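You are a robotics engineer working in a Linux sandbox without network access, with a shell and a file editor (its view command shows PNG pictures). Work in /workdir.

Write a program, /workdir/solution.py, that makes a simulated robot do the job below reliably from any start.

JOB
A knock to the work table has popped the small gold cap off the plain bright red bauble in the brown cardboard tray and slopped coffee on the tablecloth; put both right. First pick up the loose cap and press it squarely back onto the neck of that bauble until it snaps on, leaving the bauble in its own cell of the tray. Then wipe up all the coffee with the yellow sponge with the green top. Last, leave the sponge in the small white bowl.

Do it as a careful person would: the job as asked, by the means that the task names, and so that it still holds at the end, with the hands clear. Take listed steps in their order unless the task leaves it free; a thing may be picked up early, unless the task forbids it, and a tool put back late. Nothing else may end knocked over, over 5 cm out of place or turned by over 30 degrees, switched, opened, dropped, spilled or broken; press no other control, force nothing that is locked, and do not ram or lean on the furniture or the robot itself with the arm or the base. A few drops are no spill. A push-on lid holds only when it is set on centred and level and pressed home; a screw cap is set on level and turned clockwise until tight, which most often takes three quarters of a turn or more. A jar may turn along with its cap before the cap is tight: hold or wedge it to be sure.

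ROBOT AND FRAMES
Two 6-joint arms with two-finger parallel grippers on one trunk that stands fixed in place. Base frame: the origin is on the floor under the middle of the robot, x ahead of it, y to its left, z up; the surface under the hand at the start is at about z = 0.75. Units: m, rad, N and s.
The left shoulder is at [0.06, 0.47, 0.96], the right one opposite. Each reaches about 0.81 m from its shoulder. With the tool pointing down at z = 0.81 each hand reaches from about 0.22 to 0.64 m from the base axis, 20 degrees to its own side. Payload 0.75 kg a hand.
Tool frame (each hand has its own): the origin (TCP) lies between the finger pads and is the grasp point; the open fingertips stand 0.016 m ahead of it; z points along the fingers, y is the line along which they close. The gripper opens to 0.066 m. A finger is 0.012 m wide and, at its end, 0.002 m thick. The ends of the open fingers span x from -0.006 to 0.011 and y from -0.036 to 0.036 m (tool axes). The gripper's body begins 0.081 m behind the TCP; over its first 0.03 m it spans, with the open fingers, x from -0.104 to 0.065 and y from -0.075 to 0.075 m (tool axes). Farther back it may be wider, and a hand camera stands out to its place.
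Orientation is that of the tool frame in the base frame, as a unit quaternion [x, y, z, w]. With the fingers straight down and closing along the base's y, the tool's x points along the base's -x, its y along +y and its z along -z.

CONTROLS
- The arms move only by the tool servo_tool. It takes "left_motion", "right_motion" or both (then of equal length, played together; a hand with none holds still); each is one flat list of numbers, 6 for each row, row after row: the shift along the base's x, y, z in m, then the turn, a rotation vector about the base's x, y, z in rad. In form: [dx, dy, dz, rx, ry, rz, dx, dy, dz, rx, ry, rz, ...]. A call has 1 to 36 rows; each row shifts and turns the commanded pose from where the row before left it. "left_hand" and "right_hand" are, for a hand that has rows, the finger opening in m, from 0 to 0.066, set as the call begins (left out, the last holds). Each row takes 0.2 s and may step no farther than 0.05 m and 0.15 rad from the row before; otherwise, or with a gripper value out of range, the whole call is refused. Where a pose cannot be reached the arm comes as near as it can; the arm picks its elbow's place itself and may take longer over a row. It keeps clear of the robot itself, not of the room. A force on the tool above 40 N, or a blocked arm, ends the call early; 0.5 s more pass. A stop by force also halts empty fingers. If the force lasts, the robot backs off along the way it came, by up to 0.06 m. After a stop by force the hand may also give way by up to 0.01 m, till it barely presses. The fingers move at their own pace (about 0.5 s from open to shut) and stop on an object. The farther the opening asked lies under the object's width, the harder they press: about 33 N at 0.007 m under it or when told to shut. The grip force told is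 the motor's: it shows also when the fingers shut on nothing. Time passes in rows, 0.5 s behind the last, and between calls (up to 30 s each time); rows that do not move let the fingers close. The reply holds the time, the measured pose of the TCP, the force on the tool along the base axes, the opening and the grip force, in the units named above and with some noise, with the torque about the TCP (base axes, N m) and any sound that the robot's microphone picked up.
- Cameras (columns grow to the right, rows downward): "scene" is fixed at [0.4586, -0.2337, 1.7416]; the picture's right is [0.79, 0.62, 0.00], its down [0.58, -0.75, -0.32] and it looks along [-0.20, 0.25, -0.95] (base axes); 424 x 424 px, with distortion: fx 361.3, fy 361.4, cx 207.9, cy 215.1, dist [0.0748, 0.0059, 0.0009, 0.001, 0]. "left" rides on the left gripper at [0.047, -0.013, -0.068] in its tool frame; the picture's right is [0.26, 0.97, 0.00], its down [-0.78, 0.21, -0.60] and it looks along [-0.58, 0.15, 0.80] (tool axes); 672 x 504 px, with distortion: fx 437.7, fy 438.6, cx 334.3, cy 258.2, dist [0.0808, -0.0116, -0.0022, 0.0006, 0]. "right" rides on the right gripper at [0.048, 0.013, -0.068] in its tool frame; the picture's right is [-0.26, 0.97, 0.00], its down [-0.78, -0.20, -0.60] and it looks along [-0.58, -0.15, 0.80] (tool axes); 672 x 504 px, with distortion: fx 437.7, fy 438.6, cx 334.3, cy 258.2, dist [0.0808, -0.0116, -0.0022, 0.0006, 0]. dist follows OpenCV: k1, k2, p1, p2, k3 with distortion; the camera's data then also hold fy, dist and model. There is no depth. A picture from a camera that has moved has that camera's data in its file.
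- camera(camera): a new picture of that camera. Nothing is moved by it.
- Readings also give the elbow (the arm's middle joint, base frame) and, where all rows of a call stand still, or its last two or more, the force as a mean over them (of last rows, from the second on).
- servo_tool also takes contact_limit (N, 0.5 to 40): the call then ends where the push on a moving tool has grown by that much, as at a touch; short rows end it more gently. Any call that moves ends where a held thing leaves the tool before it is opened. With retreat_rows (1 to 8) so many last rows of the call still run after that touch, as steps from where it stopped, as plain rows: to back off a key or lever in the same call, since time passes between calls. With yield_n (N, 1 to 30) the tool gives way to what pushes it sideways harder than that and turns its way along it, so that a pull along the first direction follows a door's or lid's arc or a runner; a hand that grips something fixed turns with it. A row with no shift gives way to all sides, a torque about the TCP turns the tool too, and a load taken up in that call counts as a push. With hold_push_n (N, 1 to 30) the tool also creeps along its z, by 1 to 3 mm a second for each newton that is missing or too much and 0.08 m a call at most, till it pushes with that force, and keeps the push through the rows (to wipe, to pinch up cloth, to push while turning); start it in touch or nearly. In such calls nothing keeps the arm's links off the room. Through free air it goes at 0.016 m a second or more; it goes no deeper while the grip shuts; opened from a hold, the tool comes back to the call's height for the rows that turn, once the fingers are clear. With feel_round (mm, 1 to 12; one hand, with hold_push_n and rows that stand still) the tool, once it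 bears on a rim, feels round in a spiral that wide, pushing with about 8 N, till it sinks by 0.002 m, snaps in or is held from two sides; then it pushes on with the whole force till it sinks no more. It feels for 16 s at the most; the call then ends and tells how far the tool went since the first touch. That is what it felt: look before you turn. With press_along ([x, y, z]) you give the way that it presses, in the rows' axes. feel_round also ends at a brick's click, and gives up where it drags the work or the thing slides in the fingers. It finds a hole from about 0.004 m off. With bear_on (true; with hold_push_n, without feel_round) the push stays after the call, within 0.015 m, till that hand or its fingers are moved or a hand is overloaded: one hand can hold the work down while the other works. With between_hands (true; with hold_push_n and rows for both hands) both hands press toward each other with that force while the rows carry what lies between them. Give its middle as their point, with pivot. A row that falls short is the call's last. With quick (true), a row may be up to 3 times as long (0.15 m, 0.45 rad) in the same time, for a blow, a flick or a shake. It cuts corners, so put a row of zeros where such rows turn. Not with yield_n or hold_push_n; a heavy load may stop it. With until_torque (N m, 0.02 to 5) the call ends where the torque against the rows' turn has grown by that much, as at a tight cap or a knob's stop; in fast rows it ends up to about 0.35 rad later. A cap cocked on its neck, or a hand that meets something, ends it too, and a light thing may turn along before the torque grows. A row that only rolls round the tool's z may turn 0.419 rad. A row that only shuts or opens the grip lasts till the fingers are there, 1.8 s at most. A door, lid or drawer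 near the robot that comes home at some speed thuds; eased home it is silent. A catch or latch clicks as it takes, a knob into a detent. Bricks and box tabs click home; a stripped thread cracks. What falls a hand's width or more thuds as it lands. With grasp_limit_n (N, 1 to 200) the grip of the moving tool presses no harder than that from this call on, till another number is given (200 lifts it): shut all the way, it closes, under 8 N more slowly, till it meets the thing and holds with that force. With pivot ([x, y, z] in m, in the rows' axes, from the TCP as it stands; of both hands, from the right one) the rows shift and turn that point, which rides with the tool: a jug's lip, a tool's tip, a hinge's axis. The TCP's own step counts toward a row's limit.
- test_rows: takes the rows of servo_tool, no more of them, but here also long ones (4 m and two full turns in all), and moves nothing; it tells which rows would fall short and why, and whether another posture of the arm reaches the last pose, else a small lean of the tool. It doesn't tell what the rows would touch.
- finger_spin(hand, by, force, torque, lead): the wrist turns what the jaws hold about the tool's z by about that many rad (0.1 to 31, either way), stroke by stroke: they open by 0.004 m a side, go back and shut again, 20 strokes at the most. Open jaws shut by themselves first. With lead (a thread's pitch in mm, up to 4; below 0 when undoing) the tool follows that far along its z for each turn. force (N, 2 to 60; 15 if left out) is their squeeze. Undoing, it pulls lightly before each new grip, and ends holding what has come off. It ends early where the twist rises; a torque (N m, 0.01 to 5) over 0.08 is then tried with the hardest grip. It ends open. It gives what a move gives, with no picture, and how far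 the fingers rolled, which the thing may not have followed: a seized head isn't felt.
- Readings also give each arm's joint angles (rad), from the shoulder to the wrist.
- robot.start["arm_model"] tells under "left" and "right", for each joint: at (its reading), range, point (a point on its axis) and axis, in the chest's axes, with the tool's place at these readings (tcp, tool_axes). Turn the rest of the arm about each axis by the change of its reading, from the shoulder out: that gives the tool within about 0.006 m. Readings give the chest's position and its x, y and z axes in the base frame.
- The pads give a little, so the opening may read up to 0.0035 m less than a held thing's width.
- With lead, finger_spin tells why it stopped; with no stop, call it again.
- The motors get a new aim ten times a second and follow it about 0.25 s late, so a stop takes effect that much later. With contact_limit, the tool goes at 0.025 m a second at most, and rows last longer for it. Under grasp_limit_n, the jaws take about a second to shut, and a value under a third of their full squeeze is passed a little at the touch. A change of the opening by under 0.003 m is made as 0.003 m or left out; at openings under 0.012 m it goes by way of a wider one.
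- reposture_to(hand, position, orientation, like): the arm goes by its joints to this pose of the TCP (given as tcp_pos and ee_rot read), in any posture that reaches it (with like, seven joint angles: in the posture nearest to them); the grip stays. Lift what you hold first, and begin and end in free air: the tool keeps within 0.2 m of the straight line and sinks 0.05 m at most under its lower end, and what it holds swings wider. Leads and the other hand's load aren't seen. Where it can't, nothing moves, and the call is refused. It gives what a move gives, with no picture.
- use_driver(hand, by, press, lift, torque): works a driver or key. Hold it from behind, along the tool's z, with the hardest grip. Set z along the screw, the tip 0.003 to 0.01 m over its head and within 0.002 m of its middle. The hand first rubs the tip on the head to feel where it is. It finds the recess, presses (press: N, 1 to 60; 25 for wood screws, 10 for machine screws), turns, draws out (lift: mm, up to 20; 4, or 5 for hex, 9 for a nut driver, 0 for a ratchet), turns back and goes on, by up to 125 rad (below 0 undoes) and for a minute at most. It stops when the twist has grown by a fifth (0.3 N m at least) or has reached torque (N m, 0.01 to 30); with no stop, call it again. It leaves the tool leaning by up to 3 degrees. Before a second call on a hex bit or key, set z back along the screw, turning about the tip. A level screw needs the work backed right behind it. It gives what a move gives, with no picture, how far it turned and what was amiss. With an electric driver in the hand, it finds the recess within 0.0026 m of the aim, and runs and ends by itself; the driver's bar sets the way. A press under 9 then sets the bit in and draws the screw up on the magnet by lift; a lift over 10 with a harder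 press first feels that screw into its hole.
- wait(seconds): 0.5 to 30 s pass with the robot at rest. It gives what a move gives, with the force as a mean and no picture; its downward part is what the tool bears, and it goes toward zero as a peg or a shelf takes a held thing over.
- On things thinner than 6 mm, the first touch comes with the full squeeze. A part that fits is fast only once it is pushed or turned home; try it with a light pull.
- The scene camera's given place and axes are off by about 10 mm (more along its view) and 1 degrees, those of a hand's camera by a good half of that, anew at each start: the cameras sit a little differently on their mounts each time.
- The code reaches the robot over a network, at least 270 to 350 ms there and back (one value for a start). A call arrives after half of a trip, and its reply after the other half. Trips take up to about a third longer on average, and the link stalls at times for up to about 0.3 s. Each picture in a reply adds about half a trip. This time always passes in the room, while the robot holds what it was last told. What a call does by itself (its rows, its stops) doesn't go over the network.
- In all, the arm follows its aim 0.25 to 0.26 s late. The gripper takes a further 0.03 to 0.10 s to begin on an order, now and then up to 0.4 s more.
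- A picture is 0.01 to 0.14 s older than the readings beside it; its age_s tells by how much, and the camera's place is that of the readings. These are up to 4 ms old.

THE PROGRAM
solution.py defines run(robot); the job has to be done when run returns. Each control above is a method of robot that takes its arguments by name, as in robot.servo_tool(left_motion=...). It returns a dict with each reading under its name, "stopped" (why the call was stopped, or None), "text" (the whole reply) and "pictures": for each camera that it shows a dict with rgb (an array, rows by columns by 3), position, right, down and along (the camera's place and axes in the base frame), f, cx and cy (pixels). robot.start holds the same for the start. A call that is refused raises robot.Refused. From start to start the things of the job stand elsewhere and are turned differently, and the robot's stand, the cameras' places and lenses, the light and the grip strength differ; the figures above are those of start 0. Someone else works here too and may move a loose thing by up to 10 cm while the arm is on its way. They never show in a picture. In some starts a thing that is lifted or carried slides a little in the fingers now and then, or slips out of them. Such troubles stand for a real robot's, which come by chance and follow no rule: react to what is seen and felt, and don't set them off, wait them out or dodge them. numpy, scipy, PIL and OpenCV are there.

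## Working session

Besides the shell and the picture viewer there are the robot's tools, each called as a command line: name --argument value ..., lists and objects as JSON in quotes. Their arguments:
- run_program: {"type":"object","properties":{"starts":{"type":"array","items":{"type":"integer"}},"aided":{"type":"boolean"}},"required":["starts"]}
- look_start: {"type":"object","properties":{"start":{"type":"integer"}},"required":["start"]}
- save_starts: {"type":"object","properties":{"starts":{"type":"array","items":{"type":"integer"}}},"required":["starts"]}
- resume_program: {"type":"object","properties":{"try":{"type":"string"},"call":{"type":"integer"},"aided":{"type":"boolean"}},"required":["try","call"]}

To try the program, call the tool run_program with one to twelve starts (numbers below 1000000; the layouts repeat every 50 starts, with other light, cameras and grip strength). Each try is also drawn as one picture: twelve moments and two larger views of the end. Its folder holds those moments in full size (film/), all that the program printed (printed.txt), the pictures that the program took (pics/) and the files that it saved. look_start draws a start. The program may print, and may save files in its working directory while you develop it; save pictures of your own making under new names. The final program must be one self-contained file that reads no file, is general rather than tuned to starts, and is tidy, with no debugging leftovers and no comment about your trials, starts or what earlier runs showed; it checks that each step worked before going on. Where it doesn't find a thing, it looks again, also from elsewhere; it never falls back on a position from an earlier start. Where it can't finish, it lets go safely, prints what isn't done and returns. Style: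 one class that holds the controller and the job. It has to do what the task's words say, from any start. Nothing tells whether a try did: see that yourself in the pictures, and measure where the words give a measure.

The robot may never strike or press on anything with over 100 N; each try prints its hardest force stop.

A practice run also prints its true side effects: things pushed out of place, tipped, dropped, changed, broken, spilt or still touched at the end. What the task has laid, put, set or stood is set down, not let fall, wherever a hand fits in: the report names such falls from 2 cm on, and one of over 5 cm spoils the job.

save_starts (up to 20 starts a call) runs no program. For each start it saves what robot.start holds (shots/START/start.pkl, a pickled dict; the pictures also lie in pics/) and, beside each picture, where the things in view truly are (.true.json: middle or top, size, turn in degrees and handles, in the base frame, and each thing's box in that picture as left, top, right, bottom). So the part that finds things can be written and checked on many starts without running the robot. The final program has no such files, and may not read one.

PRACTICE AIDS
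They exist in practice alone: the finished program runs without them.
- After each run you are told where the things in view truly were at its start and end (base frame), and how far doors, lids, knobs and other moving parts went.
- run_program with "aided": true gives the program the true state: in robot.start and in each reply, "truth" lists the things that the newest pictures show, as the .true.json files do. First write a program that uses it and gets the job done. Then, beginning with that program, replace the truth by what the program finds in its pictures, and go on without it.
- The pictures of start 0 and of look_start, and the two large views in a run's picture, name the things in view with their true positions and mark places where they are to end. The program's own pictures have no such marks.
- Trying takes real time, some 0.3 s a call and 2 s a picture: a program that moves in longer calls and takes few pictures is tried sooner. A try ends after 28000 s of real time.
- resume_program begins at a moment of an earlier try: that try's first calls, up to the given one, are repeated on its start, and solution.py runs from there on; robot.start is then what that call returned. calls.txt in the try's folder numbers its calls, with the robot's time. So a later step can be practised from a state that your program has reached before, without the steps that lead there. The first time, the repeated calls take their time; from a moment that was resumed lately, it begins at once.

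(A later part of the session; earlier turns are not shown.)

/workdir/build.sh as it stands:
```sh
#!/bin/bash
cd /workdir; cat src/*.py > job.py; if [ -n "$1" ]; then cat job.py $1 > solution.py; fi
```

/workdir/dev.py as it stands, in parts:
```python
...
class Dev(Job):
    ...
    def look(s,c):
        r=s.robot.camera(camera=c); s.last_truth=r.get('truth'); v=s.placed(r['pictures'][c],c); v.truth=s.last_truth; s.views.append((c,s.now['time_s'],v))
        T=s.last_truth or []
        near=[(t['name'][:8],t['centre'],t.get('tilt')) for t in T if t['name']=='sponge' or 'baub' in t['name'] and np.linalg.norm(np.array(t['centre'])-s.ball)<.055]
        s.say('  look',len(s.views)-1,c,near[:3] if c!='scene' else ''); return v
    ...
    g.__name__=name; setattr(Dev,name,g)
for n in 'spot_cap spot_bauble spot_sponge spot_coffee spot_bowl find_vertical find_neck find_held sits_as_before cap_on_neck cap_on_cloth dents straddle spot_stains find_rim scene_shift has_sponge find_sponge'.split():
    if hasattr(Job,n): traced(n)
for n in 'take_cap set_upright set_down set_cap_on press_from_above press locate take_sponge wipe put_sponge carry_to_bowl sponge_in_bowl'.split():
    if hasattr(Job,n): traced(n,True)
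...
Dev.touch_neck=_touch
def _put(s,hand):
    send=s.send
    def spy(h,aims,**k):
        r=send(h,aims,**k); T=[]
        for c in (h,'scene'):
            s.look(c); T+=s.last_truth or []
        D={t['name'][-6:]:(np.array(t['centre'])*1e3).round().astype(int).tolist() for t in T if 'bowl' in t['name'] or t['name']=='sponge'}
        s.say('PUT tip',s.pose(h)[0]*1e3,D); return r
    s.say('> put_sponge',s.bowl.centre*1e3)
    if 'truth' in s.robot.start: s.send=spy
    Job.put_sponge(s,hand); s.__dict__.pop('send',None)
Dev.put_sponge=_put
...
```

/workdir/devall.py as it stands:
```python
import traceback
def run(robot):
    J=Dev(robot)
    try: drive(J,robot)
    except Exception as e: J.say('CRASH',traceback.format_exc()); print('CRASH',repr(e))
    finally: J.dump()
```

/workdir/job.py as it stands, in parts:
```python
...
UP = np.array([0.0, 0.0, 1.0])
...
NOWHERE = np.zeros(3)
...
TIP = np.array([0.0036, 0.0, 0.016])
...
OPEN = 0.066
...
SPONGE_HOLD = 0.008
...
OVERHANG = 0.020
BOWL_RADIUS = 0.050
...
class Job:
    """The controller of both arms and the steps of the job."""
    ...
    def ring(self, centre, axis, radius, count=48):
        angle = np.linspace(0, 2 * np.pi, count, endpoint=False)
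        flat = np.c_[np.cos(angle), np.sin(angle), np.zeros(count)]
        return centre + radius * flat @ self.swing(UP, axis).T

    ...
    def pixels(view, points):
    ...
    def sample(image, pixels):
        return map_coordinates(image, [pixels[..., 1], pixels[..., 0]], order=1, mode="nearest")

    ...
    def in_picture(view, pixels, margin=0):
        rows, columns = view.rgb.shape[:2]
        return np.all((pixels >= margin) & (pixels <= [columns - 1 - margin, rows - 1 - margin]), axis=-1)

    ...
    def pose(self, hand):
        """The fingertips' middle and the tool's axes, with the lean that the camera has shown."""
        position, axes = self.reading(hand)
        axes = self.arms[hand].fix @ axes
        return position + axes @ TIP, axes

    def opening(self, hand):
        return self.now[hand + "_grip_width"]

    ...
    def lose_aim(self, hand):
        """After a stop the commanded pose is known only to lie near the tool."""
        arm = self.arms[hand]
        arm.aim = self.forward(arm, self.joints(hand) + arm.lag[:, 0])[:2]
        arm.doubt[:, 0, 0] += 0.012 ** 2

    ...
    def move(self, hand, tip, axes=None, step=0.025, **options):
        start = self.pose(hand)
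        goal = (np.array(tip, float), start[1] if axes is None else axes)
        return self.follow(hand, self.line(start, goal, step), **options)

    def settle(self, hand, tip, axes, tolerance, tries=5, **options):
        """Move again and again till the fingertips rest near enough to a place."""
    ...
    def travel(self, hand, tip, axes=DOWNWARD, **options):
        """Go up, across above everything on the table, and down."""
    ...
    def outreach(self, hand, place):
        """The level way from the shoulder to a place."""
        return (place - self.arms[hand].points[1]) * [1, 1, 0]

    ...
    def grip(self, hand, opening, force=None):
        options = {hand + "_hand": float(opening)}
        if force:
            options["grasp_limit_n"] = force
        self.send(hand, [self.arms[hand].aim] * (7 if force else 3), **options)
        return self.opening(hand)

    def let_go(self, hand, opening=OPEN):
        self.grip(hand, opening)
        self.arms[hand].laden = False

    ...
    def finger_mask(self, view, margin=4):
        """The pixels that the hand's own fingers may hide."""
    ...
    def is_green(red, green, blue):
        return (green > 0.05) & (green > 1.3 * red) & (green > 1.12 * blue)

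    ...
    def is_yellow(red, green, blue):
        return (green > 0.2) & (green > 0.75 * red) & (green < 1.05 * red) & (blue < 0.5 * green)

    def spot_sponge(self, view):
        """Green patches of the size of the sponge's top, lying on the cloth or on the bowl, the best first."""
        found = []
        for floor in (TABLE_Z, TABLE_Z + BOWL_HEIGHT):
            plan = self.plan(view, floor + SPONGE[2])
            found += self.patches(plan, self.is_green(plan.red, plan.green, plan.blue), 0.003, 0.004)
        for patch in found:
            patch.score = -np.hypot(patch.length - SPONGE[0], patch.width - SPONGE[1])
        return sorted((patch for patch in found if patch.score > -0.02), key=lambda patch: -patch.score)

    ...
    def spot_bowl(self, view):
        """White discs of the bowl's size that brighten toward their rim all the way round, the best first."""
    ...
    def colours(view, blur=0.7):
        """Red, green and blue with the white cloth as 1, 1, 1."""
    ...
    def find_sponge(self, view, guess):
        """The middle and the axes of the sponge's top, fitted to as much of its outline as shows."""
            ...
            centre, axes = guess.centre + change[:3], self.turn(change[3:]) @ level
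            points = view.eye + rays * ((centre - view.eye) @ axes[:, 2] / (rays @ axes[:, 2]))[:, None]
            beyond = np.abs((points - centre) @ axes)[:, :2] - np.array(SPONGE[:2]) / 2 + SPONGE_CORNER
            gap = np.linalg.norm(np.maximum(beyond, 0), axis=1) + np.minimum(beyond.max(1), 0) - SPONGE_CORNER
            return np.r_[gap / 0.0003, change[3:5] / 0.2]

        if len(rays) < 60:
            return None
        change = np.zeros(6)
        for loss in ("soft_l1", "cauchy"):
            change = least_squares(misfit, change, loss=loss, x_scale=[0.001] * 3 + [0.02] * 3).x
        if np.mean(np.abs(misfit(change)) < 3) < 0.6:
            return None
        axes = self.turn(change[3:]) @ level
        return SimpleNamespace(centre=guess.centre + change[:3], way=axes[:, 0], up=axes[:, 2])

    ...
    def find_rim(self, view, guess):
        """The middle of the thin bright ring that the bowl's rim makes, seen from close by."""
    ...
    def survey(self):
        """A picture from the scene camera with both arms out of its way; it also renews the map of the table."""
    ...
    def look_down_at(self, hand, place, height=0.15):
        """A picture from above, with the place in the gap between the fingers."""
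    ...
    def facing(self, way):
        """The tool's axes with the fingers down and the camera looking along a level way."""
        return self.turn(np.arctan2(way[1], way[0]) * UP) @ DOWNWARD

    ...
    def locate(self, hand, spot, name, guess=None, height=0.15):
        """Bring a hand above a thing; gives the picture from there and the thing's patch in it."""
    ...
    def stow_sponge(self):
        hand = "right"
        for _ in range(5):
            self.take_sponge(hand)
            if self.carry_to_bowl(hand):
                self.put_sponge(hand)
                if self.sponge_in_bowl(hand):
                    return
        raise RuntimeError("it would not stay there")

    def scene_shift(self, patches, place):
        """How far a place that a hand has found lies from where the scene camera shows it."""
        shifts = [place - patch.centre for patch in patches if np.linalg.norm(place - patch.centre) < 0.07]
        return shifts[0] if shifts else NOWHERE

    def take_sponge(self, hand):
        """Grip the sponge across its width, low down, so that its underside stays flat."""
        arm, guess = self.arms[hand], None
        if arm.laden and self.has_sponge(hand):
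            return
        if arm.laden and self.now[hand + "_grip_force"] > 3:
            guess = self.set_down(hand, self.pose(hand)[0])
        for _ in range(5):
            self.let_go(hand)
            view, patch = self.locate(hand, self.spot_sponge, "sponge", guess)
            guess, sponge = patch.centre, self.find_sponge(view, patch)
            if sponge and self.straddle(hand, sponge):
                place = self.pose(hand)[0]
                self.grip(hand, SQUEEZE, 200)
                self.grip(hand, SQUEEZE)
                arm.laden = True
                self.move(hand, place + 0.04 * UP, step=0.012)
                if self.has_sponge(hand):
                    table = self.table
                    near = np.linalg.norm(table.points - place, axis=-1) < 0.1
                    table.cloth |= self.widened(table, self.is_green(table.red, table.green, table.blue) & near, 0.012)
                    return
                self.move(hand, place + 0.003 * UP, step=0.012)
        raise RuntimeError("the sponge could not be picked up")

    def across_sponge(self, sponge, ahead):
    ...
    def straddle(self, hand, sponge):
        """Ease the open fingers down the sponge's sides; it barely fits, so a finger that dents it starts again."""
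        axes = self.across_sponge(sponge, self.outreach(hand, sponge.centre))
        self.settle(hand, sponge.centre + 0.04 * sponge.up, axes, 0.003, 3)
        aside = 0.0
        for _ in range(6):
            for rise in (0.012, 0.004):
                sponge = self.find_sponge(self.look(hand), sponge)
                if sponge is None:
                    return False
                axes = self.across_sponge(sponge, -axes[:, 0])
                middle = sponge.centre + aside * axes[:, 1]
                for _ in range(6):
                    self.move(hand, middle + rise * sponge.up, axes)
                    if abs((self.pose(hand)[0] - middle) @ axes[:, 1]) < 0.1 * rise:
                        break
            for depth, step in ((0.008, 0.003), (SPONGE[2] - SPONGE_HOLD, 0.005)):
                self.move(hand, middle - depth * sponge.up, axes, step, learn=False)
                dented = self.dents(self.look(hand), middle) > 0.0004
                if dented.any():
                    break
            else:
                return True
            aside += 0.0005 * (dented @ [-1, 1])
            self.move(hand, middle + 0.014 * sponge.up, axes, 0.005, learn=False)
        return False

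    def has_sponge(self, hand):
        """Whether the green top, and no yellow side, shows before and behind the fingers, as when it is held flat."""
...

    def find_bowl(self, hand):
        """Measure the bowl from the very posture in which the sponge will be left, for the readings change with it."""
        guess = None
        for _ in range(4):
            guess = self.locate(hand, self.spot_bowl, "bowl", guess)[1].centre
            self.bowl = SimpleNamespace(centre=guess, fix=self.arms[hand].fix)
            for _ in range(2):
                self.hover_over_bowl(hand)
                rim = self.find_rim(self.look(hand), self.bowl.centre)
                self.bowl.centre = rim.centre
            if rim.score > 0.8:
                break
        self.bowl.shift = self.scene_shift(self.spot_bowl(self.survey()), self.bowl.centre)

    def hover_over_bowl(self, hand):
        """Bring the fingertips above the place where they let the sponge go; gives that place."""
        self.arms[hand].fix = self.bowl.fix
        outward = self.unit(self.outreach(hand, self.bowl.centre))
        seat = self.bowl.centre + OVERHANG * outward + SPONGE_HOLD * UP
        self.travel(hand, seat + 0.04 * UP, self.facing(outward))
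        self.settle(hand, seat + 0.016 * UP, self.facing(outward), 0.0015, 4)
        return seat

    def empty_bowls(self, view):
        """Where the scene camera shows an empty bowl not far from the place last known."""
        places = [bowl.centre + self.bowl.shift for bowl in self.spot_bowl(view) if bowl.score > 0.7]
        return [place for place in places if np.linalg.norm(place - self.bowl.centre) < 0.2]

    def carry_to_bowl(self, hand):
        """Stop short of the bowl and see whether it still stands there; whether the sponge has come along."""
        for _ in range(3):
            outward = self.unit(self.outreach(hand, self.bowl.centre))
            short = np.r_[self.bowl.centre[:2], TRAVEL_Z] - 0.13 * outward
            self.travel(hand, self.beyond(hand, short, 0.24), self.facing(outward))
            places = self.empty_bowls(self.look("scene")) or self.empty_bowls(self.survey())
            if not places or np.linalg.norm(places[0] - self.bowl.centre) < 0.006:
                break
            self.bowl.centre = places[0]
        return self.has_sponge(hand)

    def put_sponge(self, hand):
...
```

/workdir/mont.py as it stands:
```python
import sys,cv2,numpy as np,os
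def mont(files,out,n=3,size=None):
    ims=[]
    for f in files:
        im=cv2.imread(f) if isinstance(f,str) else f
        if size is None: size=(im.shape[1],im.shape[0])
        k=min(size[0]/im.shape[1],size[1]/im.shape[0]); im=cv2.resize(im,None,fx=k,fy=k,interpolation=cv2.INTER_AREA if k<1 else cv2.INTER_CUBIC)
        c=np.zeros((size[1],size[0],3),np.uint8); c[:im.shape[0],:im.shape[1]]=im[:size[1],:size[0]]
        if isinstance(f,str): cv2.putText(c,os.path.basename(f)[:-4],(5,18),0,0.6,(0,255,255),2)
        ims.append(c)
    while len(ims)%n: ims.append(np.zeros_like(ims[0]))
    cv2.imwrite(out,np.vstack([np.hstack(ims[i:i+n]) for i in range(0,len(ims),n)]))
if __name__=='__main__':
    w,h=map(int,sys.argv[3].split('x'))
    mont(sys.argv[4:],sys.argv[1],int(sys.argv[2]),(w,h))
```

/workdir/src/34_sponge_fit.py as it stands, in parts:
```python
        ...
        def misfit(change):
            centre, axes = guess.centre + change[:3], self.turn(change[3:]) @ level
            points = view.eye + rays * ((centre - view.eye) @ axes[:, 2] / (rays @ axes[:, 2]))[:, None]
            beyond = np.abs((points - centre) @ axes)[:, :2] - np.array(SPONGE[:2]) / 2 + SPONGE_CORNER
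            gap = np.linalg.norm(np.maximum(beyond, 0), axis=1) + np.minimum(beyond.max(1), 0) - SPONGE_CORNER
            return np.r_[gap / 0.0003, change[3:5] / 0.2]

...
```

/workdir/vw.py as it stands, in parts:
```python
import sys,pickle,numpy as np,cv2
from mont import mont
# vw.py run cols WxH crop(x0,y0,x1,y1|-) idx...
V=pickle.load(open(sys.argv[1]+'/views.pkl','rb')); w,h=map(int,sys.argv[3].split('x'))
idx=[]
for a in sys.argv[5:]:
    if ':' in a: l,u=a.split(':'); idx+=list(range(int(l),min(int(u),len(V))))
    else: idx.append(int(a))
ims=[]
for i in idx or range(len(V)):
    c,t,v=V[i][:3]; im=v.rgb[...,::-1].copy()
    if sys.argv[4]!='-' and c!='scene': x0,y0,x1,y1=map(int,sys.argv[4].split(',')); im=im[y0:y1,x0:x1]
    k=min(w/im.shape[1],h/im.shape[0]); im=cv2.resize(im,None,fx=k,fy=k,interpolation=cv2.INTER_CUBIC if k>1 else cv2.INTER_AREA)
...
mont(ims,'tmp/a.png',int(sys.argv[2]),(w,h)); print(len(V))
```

View /workdir/tmp/a.png

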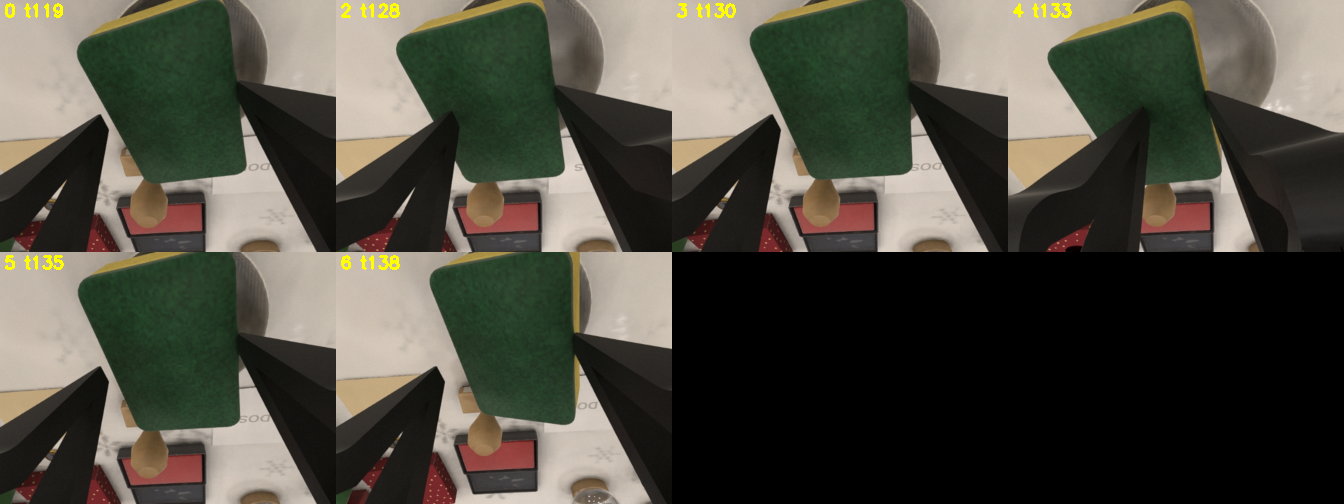

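```bash
cd /workdir && python vw.py runs/040_start122 3 448x336 - 18 19 21 && cp tmp/a.png tmp/b.png && python vw.py runs/040_start138 3 448x336 - 19 20 22 && python -c "
import cv2,numpy as np
cv2.imwrite('tmp/a.png',np.vstack([cv2.imread('tmp/b.png'),cv2.imread('tmp/a.png')]))"
```

```text
31
73
```

View /workdir/tmp/a.png

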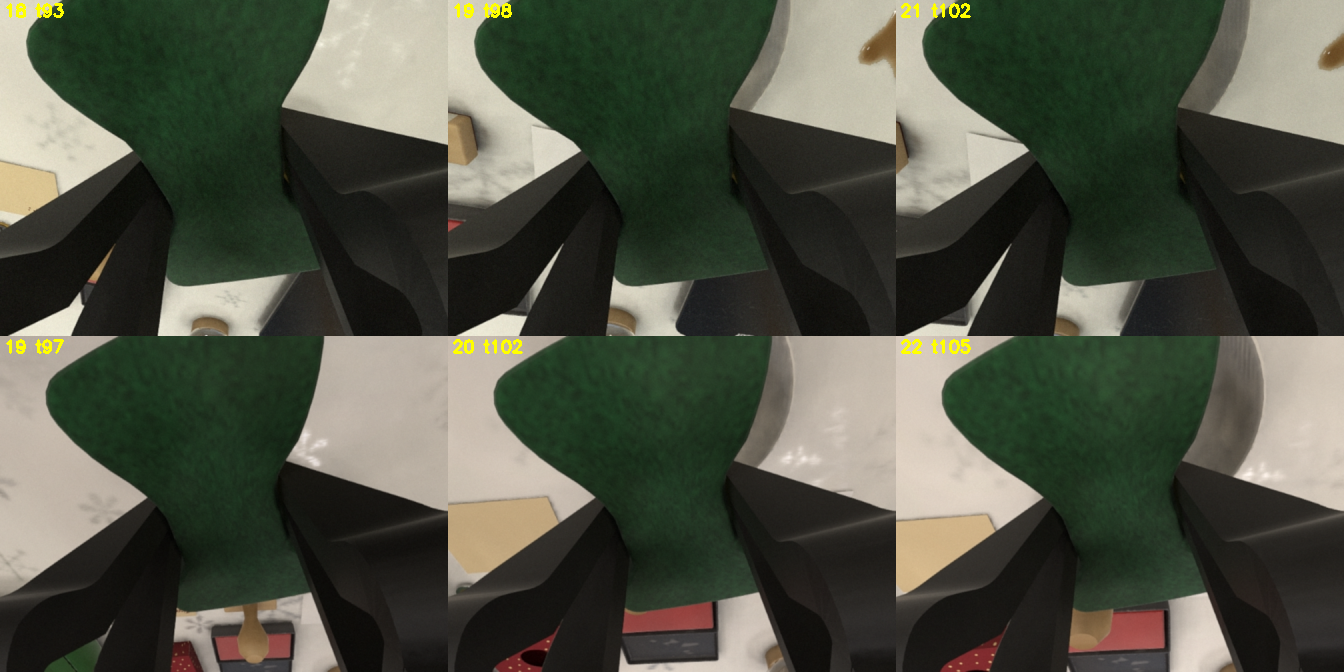

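```bash
cd /workdir && cat > devx.py <<'E'
def drive(J,robot):
    h='right'; J.lose_aim(h)
    def tell(n):
        J.look(h); print(n,J.pose(h)[0]*1e3,'w %.1f'%(J.opening(h)*1e3),[(t['centre']) for t in J.last_truth or [] if t['name']=='sponge'])
    tell('start'); p=J.pose(h)[0]
    J.grip(h,0.04); tell('shut'); J.move(h,p-0.010*UP,step=.004,learn=False); tell('down'); J.grip(h,OPEN); tell('open')
    J.move(h,p+0.005*UP,step=.004); tell('up')
    J.move(h,p+0.02*UP,step=.004); tell('up')
E
cat devbase.py devall.py devx.py > dev.py; ./build.sh dev.py
```

```text
(no output)
```

resume_program --try "040_start138" --call 68 --aided true

```text
start 138: the program ran to its end; ended at 133 s after 13 calls; force stops 0; side effects: sponge was laid on the spill, not wiped over it; picture: runs/043_start138/film.png
truly, at the start (base frame, m): plain bauble middle [0.374, 0.278, 0.786], turned -90.0 degrees; sponge middle [0.3, -0.349, 0.766]; weighing bowl middle [0.442, -0.301, 0.774], turned 99.0 degrees; bauble cap middle [0.374, 0.134, 0.823], turned -90.0 degrees; bauble cap middle [0.374, 0.206, 0.823], turned -90.0 degrees; bauble cap middle [0.374, 0.062, 0.823], turned -90.0 degrees; bauble cap middle [0.446, 0.134, 0.823], turned -90.0 degrees; plain bauble middle [0.374, 0.134, 0.786], turned -90.0 degrees; bauble cap middle [0.446, 0.206, 0.823], turned -90.0 degrees; plain bauble middle [0.374, 0.206, 0.786], turned -90.0 degrees; plain bauble middle [0.374, 0.062, 0.786], turned -90.0 degrees; plain bauble middle [0.446, 0.134, 0.786], turned -90.0 degrees; plain bauble middle [0.446, 0.206, 0.786], turned -90.0 degrees; bauble cap middle [0.446, 0.278, 0.823], turned -90.0 degrees; bauble tray middle [0.41, 0.17, 0.764], turned -90.0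 degrees; bauble cap middle [0.29, 0.02, 0.759], turned -90.0 degrees
truly, at the end (base frame, m): plain bauble middle [0.374, 0.278, 0.786], turned -90.0 degrees; sponge middle [0.436, -0.347, 0.815]; weighing bowl middle [0.436, -0.348, 0.774], turned 98.0 degrees; rubber stamp middle [0.54, -0.39, 0.789], turned -90.0 degrees; transfer sheet middle [0.57, -0.28, 0.751], its own corners [[0.525, -0.235, 0.75], [0.525, -0.325, 0.75], [0.615, -0.325, 0.75], [0.615, -0.235, 0.75]], 100% lying open; gift card middle [0.545, -0.51, 0.75], turned -90.0 degrees; kitchen scale tare button middle [0.539, -0.155, 0.769], slid to -0.0 (shut 0.0, open 0.002); ink pad middle [0.68, -0.39, 0.758], turned -90.0 degrees; coin middle [0.615, -0.53, 0.751], turned -90.0 degrees; star-print card stand middle [0.7, -0.53, 0.761], turned -87.0 degrees; kitchen scale middle [0.625, -0.1, 0.759], turned -90.0 degrees; bauble top half middle [0.76, -0.25, 0.819], turned -90.0 degrees; fillable bauble middle [0.76, -0.25, 0.773], turned -90.0 degrees; wooden ring stand middle [0.76, -0.25, 0.757], turned -90.0 degrees; bauble cap middle [0.446, 0.278, 0.823], turned -90.0 degrees; bauble cap middle [0.374, 0.206, 0.823], turned -90.0 degrees
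truly, parts that move: kitchen scale tare button slides from 0 (shut) to 2 (open) mm: -0 at the start, -0 to -0 on the way, -0 at the end
start [ 435.9 -365.5  833.9] w 66.0 [[0.442, -0.359, 0.817]]
shut [ 436.  -365.7  834.2] w 40.0 [[0.443, -0.373, 0.817]]
down [ 436.  -365.6  827.4] w 40.0 [[0.443, -0.375, 0.814]]
open [ 436.2 -365.9  827.6] w 65.4 [[0.443, -0.368, 0.814]]
up [ 435.7 -365.7  840.3] w 66.0 [[0.439, -0.358, 0.82]]
up [ 436.8 -365.5  853.2] w 66.0 [[0.436, -0.347, 0.815]]
```

```bash
cd /workdir && cat > t30.py <<'E'
import pickle,glob,re,numpy as np,cv2
from types import SimpleNamespace
from job import *
J=Job.__new__(Job)
def rim(view,guess,span):
    hidden=J.finger_mask(view)|(cv2.dilate(np.uint8(J.is_green(*J.colours(view,1.2))),np.ones((15,15),np.uint8))>0)
    grey = gaussian_filter(view.rgb[..., 1] * 1.0, 1.5)
    ridge = np.clip(grey - gaussian_filter(grey, 5), -4, 4) * ~hidden
    places = guess + (np.indices((2*span+1, 2*span+1, 7)).reshape(3, -1).T - [span, span, 3]) * [0.001, 0.001, 0.002]
    spots = J.pixels(view, places[:, None] + J.ring(NOWHERE, UP, BOWL_RADIUS - 0.0008, 180))
    sh=J.in_picture(view, spots)&(J.sample(hidden*1.0,spots)==0)
    scores = np.sum(J.sample(ridge, spots) * sh, axis=1)/np.maximum(sh.sum(1),20)
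    i=scores.argmax(); return (places[i]-guess)*1e3,scores[i],sh[i].sum()
np.set_printoptions(precision=0,suppress=True)
for d in sorted(glob.glob('runs/040_*')):
    V=pickle.load(open(d+'/views.pkl','rb')); L=open(d+'/log.txt').read()
    seg=L.split('> put_sponge')[1]; c=np.array(re.findall(r'-?[\d.]+',seg.split('\n')[0]),float)/1e3
    idx=[int(x) for x in re.findall(r'look (\d+) right',seg.split('> sponge_in')[0])][:2]
    for i in idx:
        v=V[i][2]
        print(d,i,'%.0f'%(v.tcp[2]*1e3),*('%s %.2f %d'%rim(v,c,5),),'| off:',[round(rim(v,c+0.04*np.array([np.cos(a),np.sin(a),0]),5)[1],2) for a in np.arange(8)*np.pi/4])
E
python t30.py; grep -n "def colours" -A10 src/30_close.py
```

```text
runs/040_start118 17 856 [ 0.  0. -2.] 2.60 13 | off: [np.float64(1.58), np.float64(0.78), np.float64(1.21), np.float64(1.01), np.float64(0.55), np.float64(0.0), np.float64(2.42), np.float64(1.35)]
runs/040_start118 19 839 [-3. -4.  6.] 3.38 17 | off: [np.float64(1.33), np.float64(0.66), np.float64(0.2), np.float64(0.36), np.float64(0.82), np.float64(0.0), np.float64(0.7), np.float64(0.67)]
runs/040_start122 19 855 [-2. -2.  6.] 4.00 23 | off: [np.float64(1.66), np.float64(0.71), np.float64(0.85), np.float64(1.65), np.float64(0.54), np.float64(0.28), np.float64(1.9), np.float64(1.73)]
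runs/040_start122 21 841 [-1. -1.  2.] 4.00 22 | off: [np.float64(1.82), np.float64(0.55), np.float64(0.91), np.float64(1.62), np.float64(0.42), np.float64(0.38), np.float64(2.11), np.float64(1.91)]
runs/040_start138 20 858 [ 5. -1.  2.] 2.46 18 | off: [np.float64(1.53), np.float64(0.72), np.float64(0.85), np.float64(0.36), np.float64(0.4), np.float64(0.47), np.float64(0.89), np.float64(1.47)]
runs/040_start138 22 837 [-4. -2.  6.] 1.19 37 | off: [np.float64(1.65), np.float64(0.55), np.float64(0.72), np.float64(0.37), np.float64(0.48), np.float64(0.78), np.float64(1.27), np.float64(1.05)]
runs/040_start20 15 858 [-1. -1.  2.] 4.00 24 | off: [np.float64(1.73), np.float64(0.8), np.float64(1.17), np.float64(1.33), np.float64(0.44), np.float64(0.23), np.float64(1.68), np.float64(1.37)]
runs/040_start20 17 838 [-2. -1.  2.] 4.00 23 | off: [np.float64(2.44), np.float64(0.91), np.float64(0.99), np.float64(1.4), np.float64(1.16), np.float64(0.36), np.float64(1.8), np.float64(2.59)]
runs/040_start21 22 856 [-1.  0.  2.] 3.74 19 | off: [np.float64(1.49), np.float64(0.5), np.float64(0.97), np.float64(1.2), np.float64(0.19), np.float64(0.26), np.float64(2.2), np.float64(1.07)]
runs/040_start21 24 837 [0. 0. 2.] 4.00 22 | off: [np.float64(1.54), np.float64(0.26), np.float64(1.37), np.float64(0.47), np.float64(0.15), np.float64(0.33), np.float64(2.81), np.float64(1.29)]
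runs/040_start23 15 861 [ 0. -1.  2.] 4.00 25 | off: [np.float64(1.8), np.float64(0.85), np.float64(0.68), np.float64(0.66), np.float64(0.51), np.float64(0.32), np.float64(1.82), np.float64(1.95)]
runs/040_start23 17 841 [-1. -1.  2.] 4.00 22 | off: [np.float64(2.19), np.float64(0.65), np.float64(0.78), np.float64(0.69), np.float64(0.51), np.float64(0.66), np.float64(1.82), np.float64(1.42)]
4:    def colours(view, blur=0.7):
5-        """Red, green and blue with the white cloth as 1, 1, 1."""
6-        rgb = gaussian_filter(view.rgb.astype(np.float32), (blur, blur, 0))
7-        pale = rgb[::4, ::4].reshape(-1, 3)
8-        pale = pale[pale.min(1) > 0.7 * pale.max(1)]
9-        grey = pale.mean(1)
10-        pale = pale[grey >= np.percentile(grey, 70)]
11-        return np.moveaxis(rgb / np.maximum(np.median(pale, axis=0), 1), 2, 0)
12-
13-    def ball_outline(self, view, centre, count=96):
14-        way = centre - view.eye
```

```bash
cd /workdir && cat > t30.py <<'E'
import pickle,glob,re,numpy as np,cv2
from types import SimpleNamespace
from job import *
J=Job.__new__(Job)
def rim(view,guess):
    red,green,blue=J.colours(view,1.2)
    hidden=J.finger_mask(view)|(cv2.dilate(np.uint8(J.is_green(red,green,blue)),np.ones((9,9),np.uint8))>0)
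    spots=np.array([J.pixels(view,J.ring(guess,UP,BOWL_RADIUS+d,180)) for d in (-0.004,0.004)])
    sh=np.all(J.in_picture(view,spots)&(J.sample(hidden*1.0,spots)==0),axis=0)
    a,b=J.sample(green,spots)[:,sh]
    return (np.sum((b>1.1*a)&(a>0.25))/max(sh.sum(),8)),sh.sum()
np.set_printoptions(precision=2,suppress=True,linewidth=200)
for d in sorted(glob.glob('runs/040_*')):
    V=pickle.load(open(d+'/views.pkl','rb')); L=open(d+'/log.txt').read()
    seg=L.split('> put_sponge')[1]; c=np.array(re.findall(r'-?[\d.]+',seg.split('\n')[0]),float)/1e3
    idx=[int(x) for x in re.findall(r'look (\d+) right',seg.split('> sponge_in')[0])][:2]
    for i in idx:
        v=V[i][2]
        print(d[-8:],i,'%.0f'%(v.tcp[2]*1e3),'%.2f %d'%rim(v,c),'| off:',np.array([rim(v,c+0.04*np.array([np.cos(a),np.sin(a),0]))[0] for a in np.arange(16)*np.pi/8]))
E
python t30.py
```

```text
start118 17 856 1.00 11 | off: [0.   0.56 0.   0.   0.   0.   0.   0.33 0.   0.   0.   0.   0.   0.1  0.   0.  ]
start118 19 839 1.00 9 | off: [0.  0.8 0.  0.  0.  0.  0.  0.2 0.  0.  0.  0.  0.  0.  0.  0. ]
start122 19 855 1.00 23 | off: [0.07 0.33 0.17 0.   0.   0.18 0.   0.22 0.62 0.   0.   0.   0.   0.   0.   0.  ]
start122 21 841 1.00 21 | off: [0.05 0.37 0.21 0.   0.   0.   0.   0.22 0.67 0.   0.   0.   0.38 0.   0.06 0.  ]
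start138 20 858 0.00 0 | off: [0.   0.33 0.15 0.   0.   0.26 0.18 0.36 0.   0.   0.   0.   0.   0.   0.06 0.  ]
start138 22 837 0.39 28 | off: [0.   0.42 0.33 0.   0.   0.1  0.21 0.24 0.12 0.   0.   0.   0.   0.   0.   0.07]
_start20 15 858 1.00 23 | off: [0.   0.22 0.11 0.   0.   0.04 0.   0.2  0.38 0.   0.   0.   0.   0.   0.   0.  ]
_start20 17 838 1.00 19 | off: [0.04 0.23 0.19 0.   0.   0.   0.06 0.19 0.38 0.   0.   0.   0.   0.   0.06 0.  ]
_start21 22 856 0.00 0 | off: [0.18 0.   0.06 0.   0.21 0.71 0.46 0.22 0.   0.   0.   0.   0.   0.22 0.09 0.11]
_start21 24 837 0.00 20 | off: [0.17 0.   0.11 0.04 0.78 0.75 0.69 0.23 0.17 0.   0.   0.   0.   0.   0.05 0.05]
_start23 15 861 1.00 24 | off: [0.28 0.21 0.   0.   0.   0.   0.09 0.24 0.   0.   0.   0.   0.   0.24 0.23 0.  ]
_start23 17 841 1.00 21 | off: [0.   0.22 0.07 0.   0.   0.   0.   0.21 0.5  0.   0.   0.   0.   0.48 0.43 0.  ]
```

```bash
cd /workdir && cp src/50_sponge.py tmp/50_sponge_v040.py && python - <<'E'
import re
p='src/50_sponge.py'; s=open(p).read()
a=s.index('    def find_bowl(self, hand):')
s=s[:a]+'''    def find_bowl(self, hand):
        """Measure the bowl from the very posture in which the sponge will be left, for the readings change with it."""
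        guess = None
        for _ in range(5):
            guess = self.locate(hand, self.spot_bowl, "bowl", guess)[1].centre
            self.bowl = SimpleNamespace(centre=guess, fix=self.arms[hand].fix)
            for _ in range(2):
                self.hover_over_bowl(hand)
                rim = self.find_rim(self.look(hand), self.bowl.centre)
                self.bowl.centre = rim.centre
            if rim.score > 1.15:
                break
        self.bowl.shift = self.scene_shift(self.spot_bowl(self.survey()), self.bowl.centre)

    def hover_over_bowl(self, hand):
        """Bring the fingertips above the place where they lay the sponge on the rim; gives that place."""
        self.arms[hand].fix = self.bowl.fix
        seat = self.bowl.centre + (SPONGE_HOLD + 0.001) * UP
        axes = self.facing(self.outreach(hand, seat))
        self.travel(hand, seat + 0.04 * UP, axes)
        self.settle(hand, seat + 0.014 * UP, axes, 0.0015, 4)
        return seat, axes

    def empty_bowls(self, view):
        """Where the scene camera shows an empty bowl not far from the place last known."""
        places = [bowl.centre + self.bowl.shift for bowl in self.spot_bowl(view) if bowl.score > 0.7]
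        return [place for place in places if np.linalg.norm(place - self.bowl.centre) < 0.15]

    def carry_to_bowl(self, hand):
        """Bring the sponge over the bowl, wherever that stands by now; gives the place on the rim and the axes."""
        for attempt in range(4):
            moved = [place for place in self.empty_bowls(self.survey())[:1]
                     if np.linalg.norm(place - self.bowl.centre) > 0.008]
            self.bowl.centre = moved[0] if moved else self.bowl.centre
            seat = self.hover_over_bowl(hand)
            if self.rim_beneath(self.look(hand), self.bowl.centre) or (attempt and not moved):
                break
        return seat

    def put_sponge(self, hand, seat, axes):
        """Lay the sponge on the rim, take it anew by the top of one end, and let that end sink into the bowl.

        The sponge is too long to go in level, and the open fingers barely clear it: so it slides out of them by itself.
        """
        self.move(hand, seat, axes, 0.005)
        self.grip(hand, OPEN)
        self.move(hand, seat + OVERHANG * axes[:, 0] + 0.011 * UP, axes, 0.004)
        self.grip(hand, 0.046)
        self.move(hand, seat + 0.014 * UP, axes, 0.005)
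        self.leave_sponge(hand)

    def sponge_in_bowl(self, hand):
        """Whether the sponge lies at the bowl's place with an end sunk in, and no empty bowl stands beside it."""
        view = self.look_down_at(hand, self.bowl.centre)
        patch = self.sponge_at(view, self.bowl.centre)
        if patch is None or self.lies_level(self.find_sponge(view, patch)):
            return False
        view = self.survey()
        return bool(self.sponge_at(view, self.bowl.centre - self.bowl.shift)) and all(
            np.linalg.norm(place - self.bowl.centre) < 0.03 for place in self.empty_bowls(view))

    def sponge_at(self, view, rim):
        plan = self.plan(view, rim[2] + 0.012)
        patches = self.patches(plan, self.is_sponge(plan.red, plan.green, plan.blue), 0.002, 0.004)
        return next((patch for patch in patches if np.linalg.norm((patch.centre - rim)[:2]) < 0.04), None)

    @staticmethod
    def lies_level(sponge):
        return sponge is not None and sponge.up[2] > np.cos(0.25)
'''
s=s.replace('''            if self.carry_to_bowl(hand):
                self.put_sponge(hand)
''','''            seat, axes = self.carry_to_bowl(hand)
            if self.has_sponge(hand):
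                self.put_sponge(hand, seat, axes)
''')
s=s.replace('''        for _ in range(5):
            self.let_go(hand)
            view, patch = self.locate(hand, self.spot_sponge, "sponge", guess)
            guess, sponge = patch.centre, self.find_sponge(view, patch)
            if sponge and self.straddle(hand, sponge):
''','''        self.let_go(hand)
        for _ in range(5):
            view, patch = self.locate(hand, self.spot_sponge, "sponge", guess)
            guess, sponge = patch.centre, self.find_sponge(view, patch)
            if self.lies_level(sponge) and self.straddle(hand, sponge):
''')
s=s.replace('''                self.move(hand, place + 0.003 * UP, step=0.012)
        raise RuntimeError("the sponge could not be picked up")
''','''                self.move(hand, place + 0.008 * UP, step=0.012)
                self.leave_sponge(hand)
        raise RuntimeError("the sponge could not be picked up")

    def leave_sponge(self, hand):
        """Open and rise; a sponge that comes along has caught on a finger, and is stripped off with the other."""
        place, axes = self.pose(hand)
        for attempt in range(6):
            self.let_go(hand)
            self.move(hand, place + 0.035 * UP, axes, 0.006)
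            view = self.look(hand)
            tips = TIP + np.outer([-1, 1], [0, OPEN / 2 - 0.0015, 0]) - [0, 0, 0.002]
            spots = self.pixels(view, view.tcp + tips @ view.tool.T)
            if self.sample(self.is_sponge(*self.colours(view, 2)) * 1.0, spots).max() < 0.5:
                return
            self.move(hand, place + 0.022 * UP, axes, 0.006)
            self.grip(hand, 0.042)
            self.move(hand, place + (0.012 - 0.002 * attempt) * UP, axes, 0.006, learn=False)
        raise RuntimeError("the sponge clings to the fingers")
''')
s=s.replace('''                if sponge is None:
                    return False
''','''                if not self.lies_level(sponge):
                    return False
''')
open(p,'w').write(s)
p='src/25_plan.py'; s=open(p).read()
s=s.replace('''    def spot_sponge(self, view):''','''    def is_sponge(self, *colours):
        return self.is_green(*colours) | self.is_yellow(*colours)

    def spot_sponge(self, view):''')
open(p,'w').write(s)
p='src/34_sponge_fit.py'; s=open(p).read()
s=s.rstrip('\n')+'''

    def rim_beneath(self, view, centre):
        """Whether the short arc of the rim that shows beside a held sponge lies where it is expected."""
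        red, green, blue = self.colours(view, 1.2)
        hidden = self.finger_mask(view) | (gaussian_filter(self.is_green(red, green, blue) * 1.0, 2) > 0.02)
        spots = np.array([self.pixels(view, self.ring(centre, UP, BOWL_RADIUS + gap, 180)) for gap in (-0.004, 0.004)])
        shows = np.all(self.in_picture(view, spots) & (self.sample(hidden * 1.0, spots) == 0), axis=0)
        inside, outside = self.sample(green, spots)[:, shows]
        return np.sum((inside > 0.25) & (outside > 1.1 * inside)) > 0.85 * max(shows.sum(), 8)

'''
s=s.replace('''        change = np.zeros(6)
        for loss in ("soft_l1", "cauchy"):
            change = least_squares(misfit, change, loss=loss, x_scale=[0.001] * 3 + [0.02] * 3).x
        if np.mean''','''        fits = []
        for tilt in (0, -0.6, 0.6):
            fit = SimpleNamespace(x=np.r_[NOWHERE, tilt * level[:, 1]])
            for loss in ("soft_l1", "cauchy"):
                fit = least_squares(misfit, fit.x, loss=loss, x_scale=[0.001] * 3 + [0.02] * 3)
            fits.append(fit)
        change = min(fits, key=lambda fit: fit.cost).x
        if np.mean''')
open(p,'w').write(s)
E
sed -i 's/^OVERHANG = .*/OVERHANG = 0.022/' src/00_head.py; ./build.sh; cat > t31.py <<'E'
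import pickle,glob,re,time,numpy as np,cv2
from job import *
J=Job.__new__(Job)
np.set_printoptions(precision=0,suppress=True,linewidth=200)
for d in sorted(glob.glob('runs/040_*'))+glob.glob('runs/039_*')+glob.glob('runs/036_*'):
    V=pickle.load(open(d+'/views.pkl','rb')); L=open(d+'/log.txt').read()
    for seg in L.split('> sponge_in_bowl')[1:]:
        m=re.search(r"look (\d+) right \[\('sponge', (\[[^\]]*\])",seg)
        if not m: continue
        v=V[int(m[1])][2]; c=np.array(eval(m[2])); rim=np.r_[c[:2],.799]
        p=J.sponge_at(v,rim); t=time.time(); s=p and J.find_sponge(v,p)
        print(d[5:],m[1],c*1e3,p is not None,s and (s.centre*1e3,'%.0f'%np.degrees(np.arccos(s.up[2]))),'%.2f'%(time.time()-t))
E
python t31.py
```

```text
040_start118 29 [ 473. -254.  800.] True (array([ 466., -266.,  812.]), '40') 0.08
040_start122 29 [ 427. -264.  876.] False None 0.00
040_start138 32 [ 409. -365.  881.] False None 0.00
040_start138 62 [ 416. -347.  809.] True (array([ 317., -393.,  992.]), '0') 0.25
040_start20 25 [ 422. -242.  800.] True (array([ 415., -246.,  810.]), '47') 0.09
040_start21 32 [ 400. -173.  800.] True (array([ 389., -177.,  811.]), '43') 0.07
040_start23 25 [ 521. -259.  800.] True (array([ 507., -258.,  811.]), '38') 0.07
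039_start122 46 [ 439. -251.  811.] False None 0.00
039_start138 30 [ 440. -319.  815.] True (array([ 443., -314.,  828.]), '3') 0.07
039_start118 31 [ 471. -255.  802.] True (array([ 467., -265.,  815.]), '33') 0.10
```

```bash
cd /workdir && python - <<'E'
p='src/34_sponge_fit.py'; s=open(p).read()
s=s.replace('''            fits.append(fit)
        change = min(fits, key=lambda fit: fit.cost).x
        if np.mean(np.abs(misfit(change)) < 3) < 0.6:
            return None
''','''            if np.linalg.norm(fit.x[:3]) < 0.07 and np.mean(np.abs(fit.fun) < 3) > 0.6:
                fits.append(fit)
        if not fits:
            return None
        change = min(fits, key=lambda fit: fit.cost).x
''')
open(p,'w').write(s)
p='devall.py'; s=open(p).read()
s=s.replace('def _put(s,hand):','def _put(s,hand,*a):').replace('Job.put_sponge(s,hand);','Job.put_sponge(s,hand,*a);').replace("has_sponge find_sponge'","has_sponge find_sponge rim_beneath'").replace("carry_to_bowl sponge_in_bowl'","carry_to_bowl sponge_in_bowl leave_sponge'")
open(p,'w').write(s)
E
cat > devx.py <<'E'
def drive(J,robot):
    J.survey(); J.find_bowl('right'); J.stow_sponge()
E
cat devbase.py devall.py devx.py > dev.py; ./build.sh dev.py; python t31.py | grep 138
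```

```text
040_start138 32 [ 409. -365.  881.] False None 0.00
040_start138 62 [ 416. -347.  809.] True None 0.25
039_start138 30 [ 440. -319.  815.] True (array([ 443., -314.,  828.]), '3') 0.07
```

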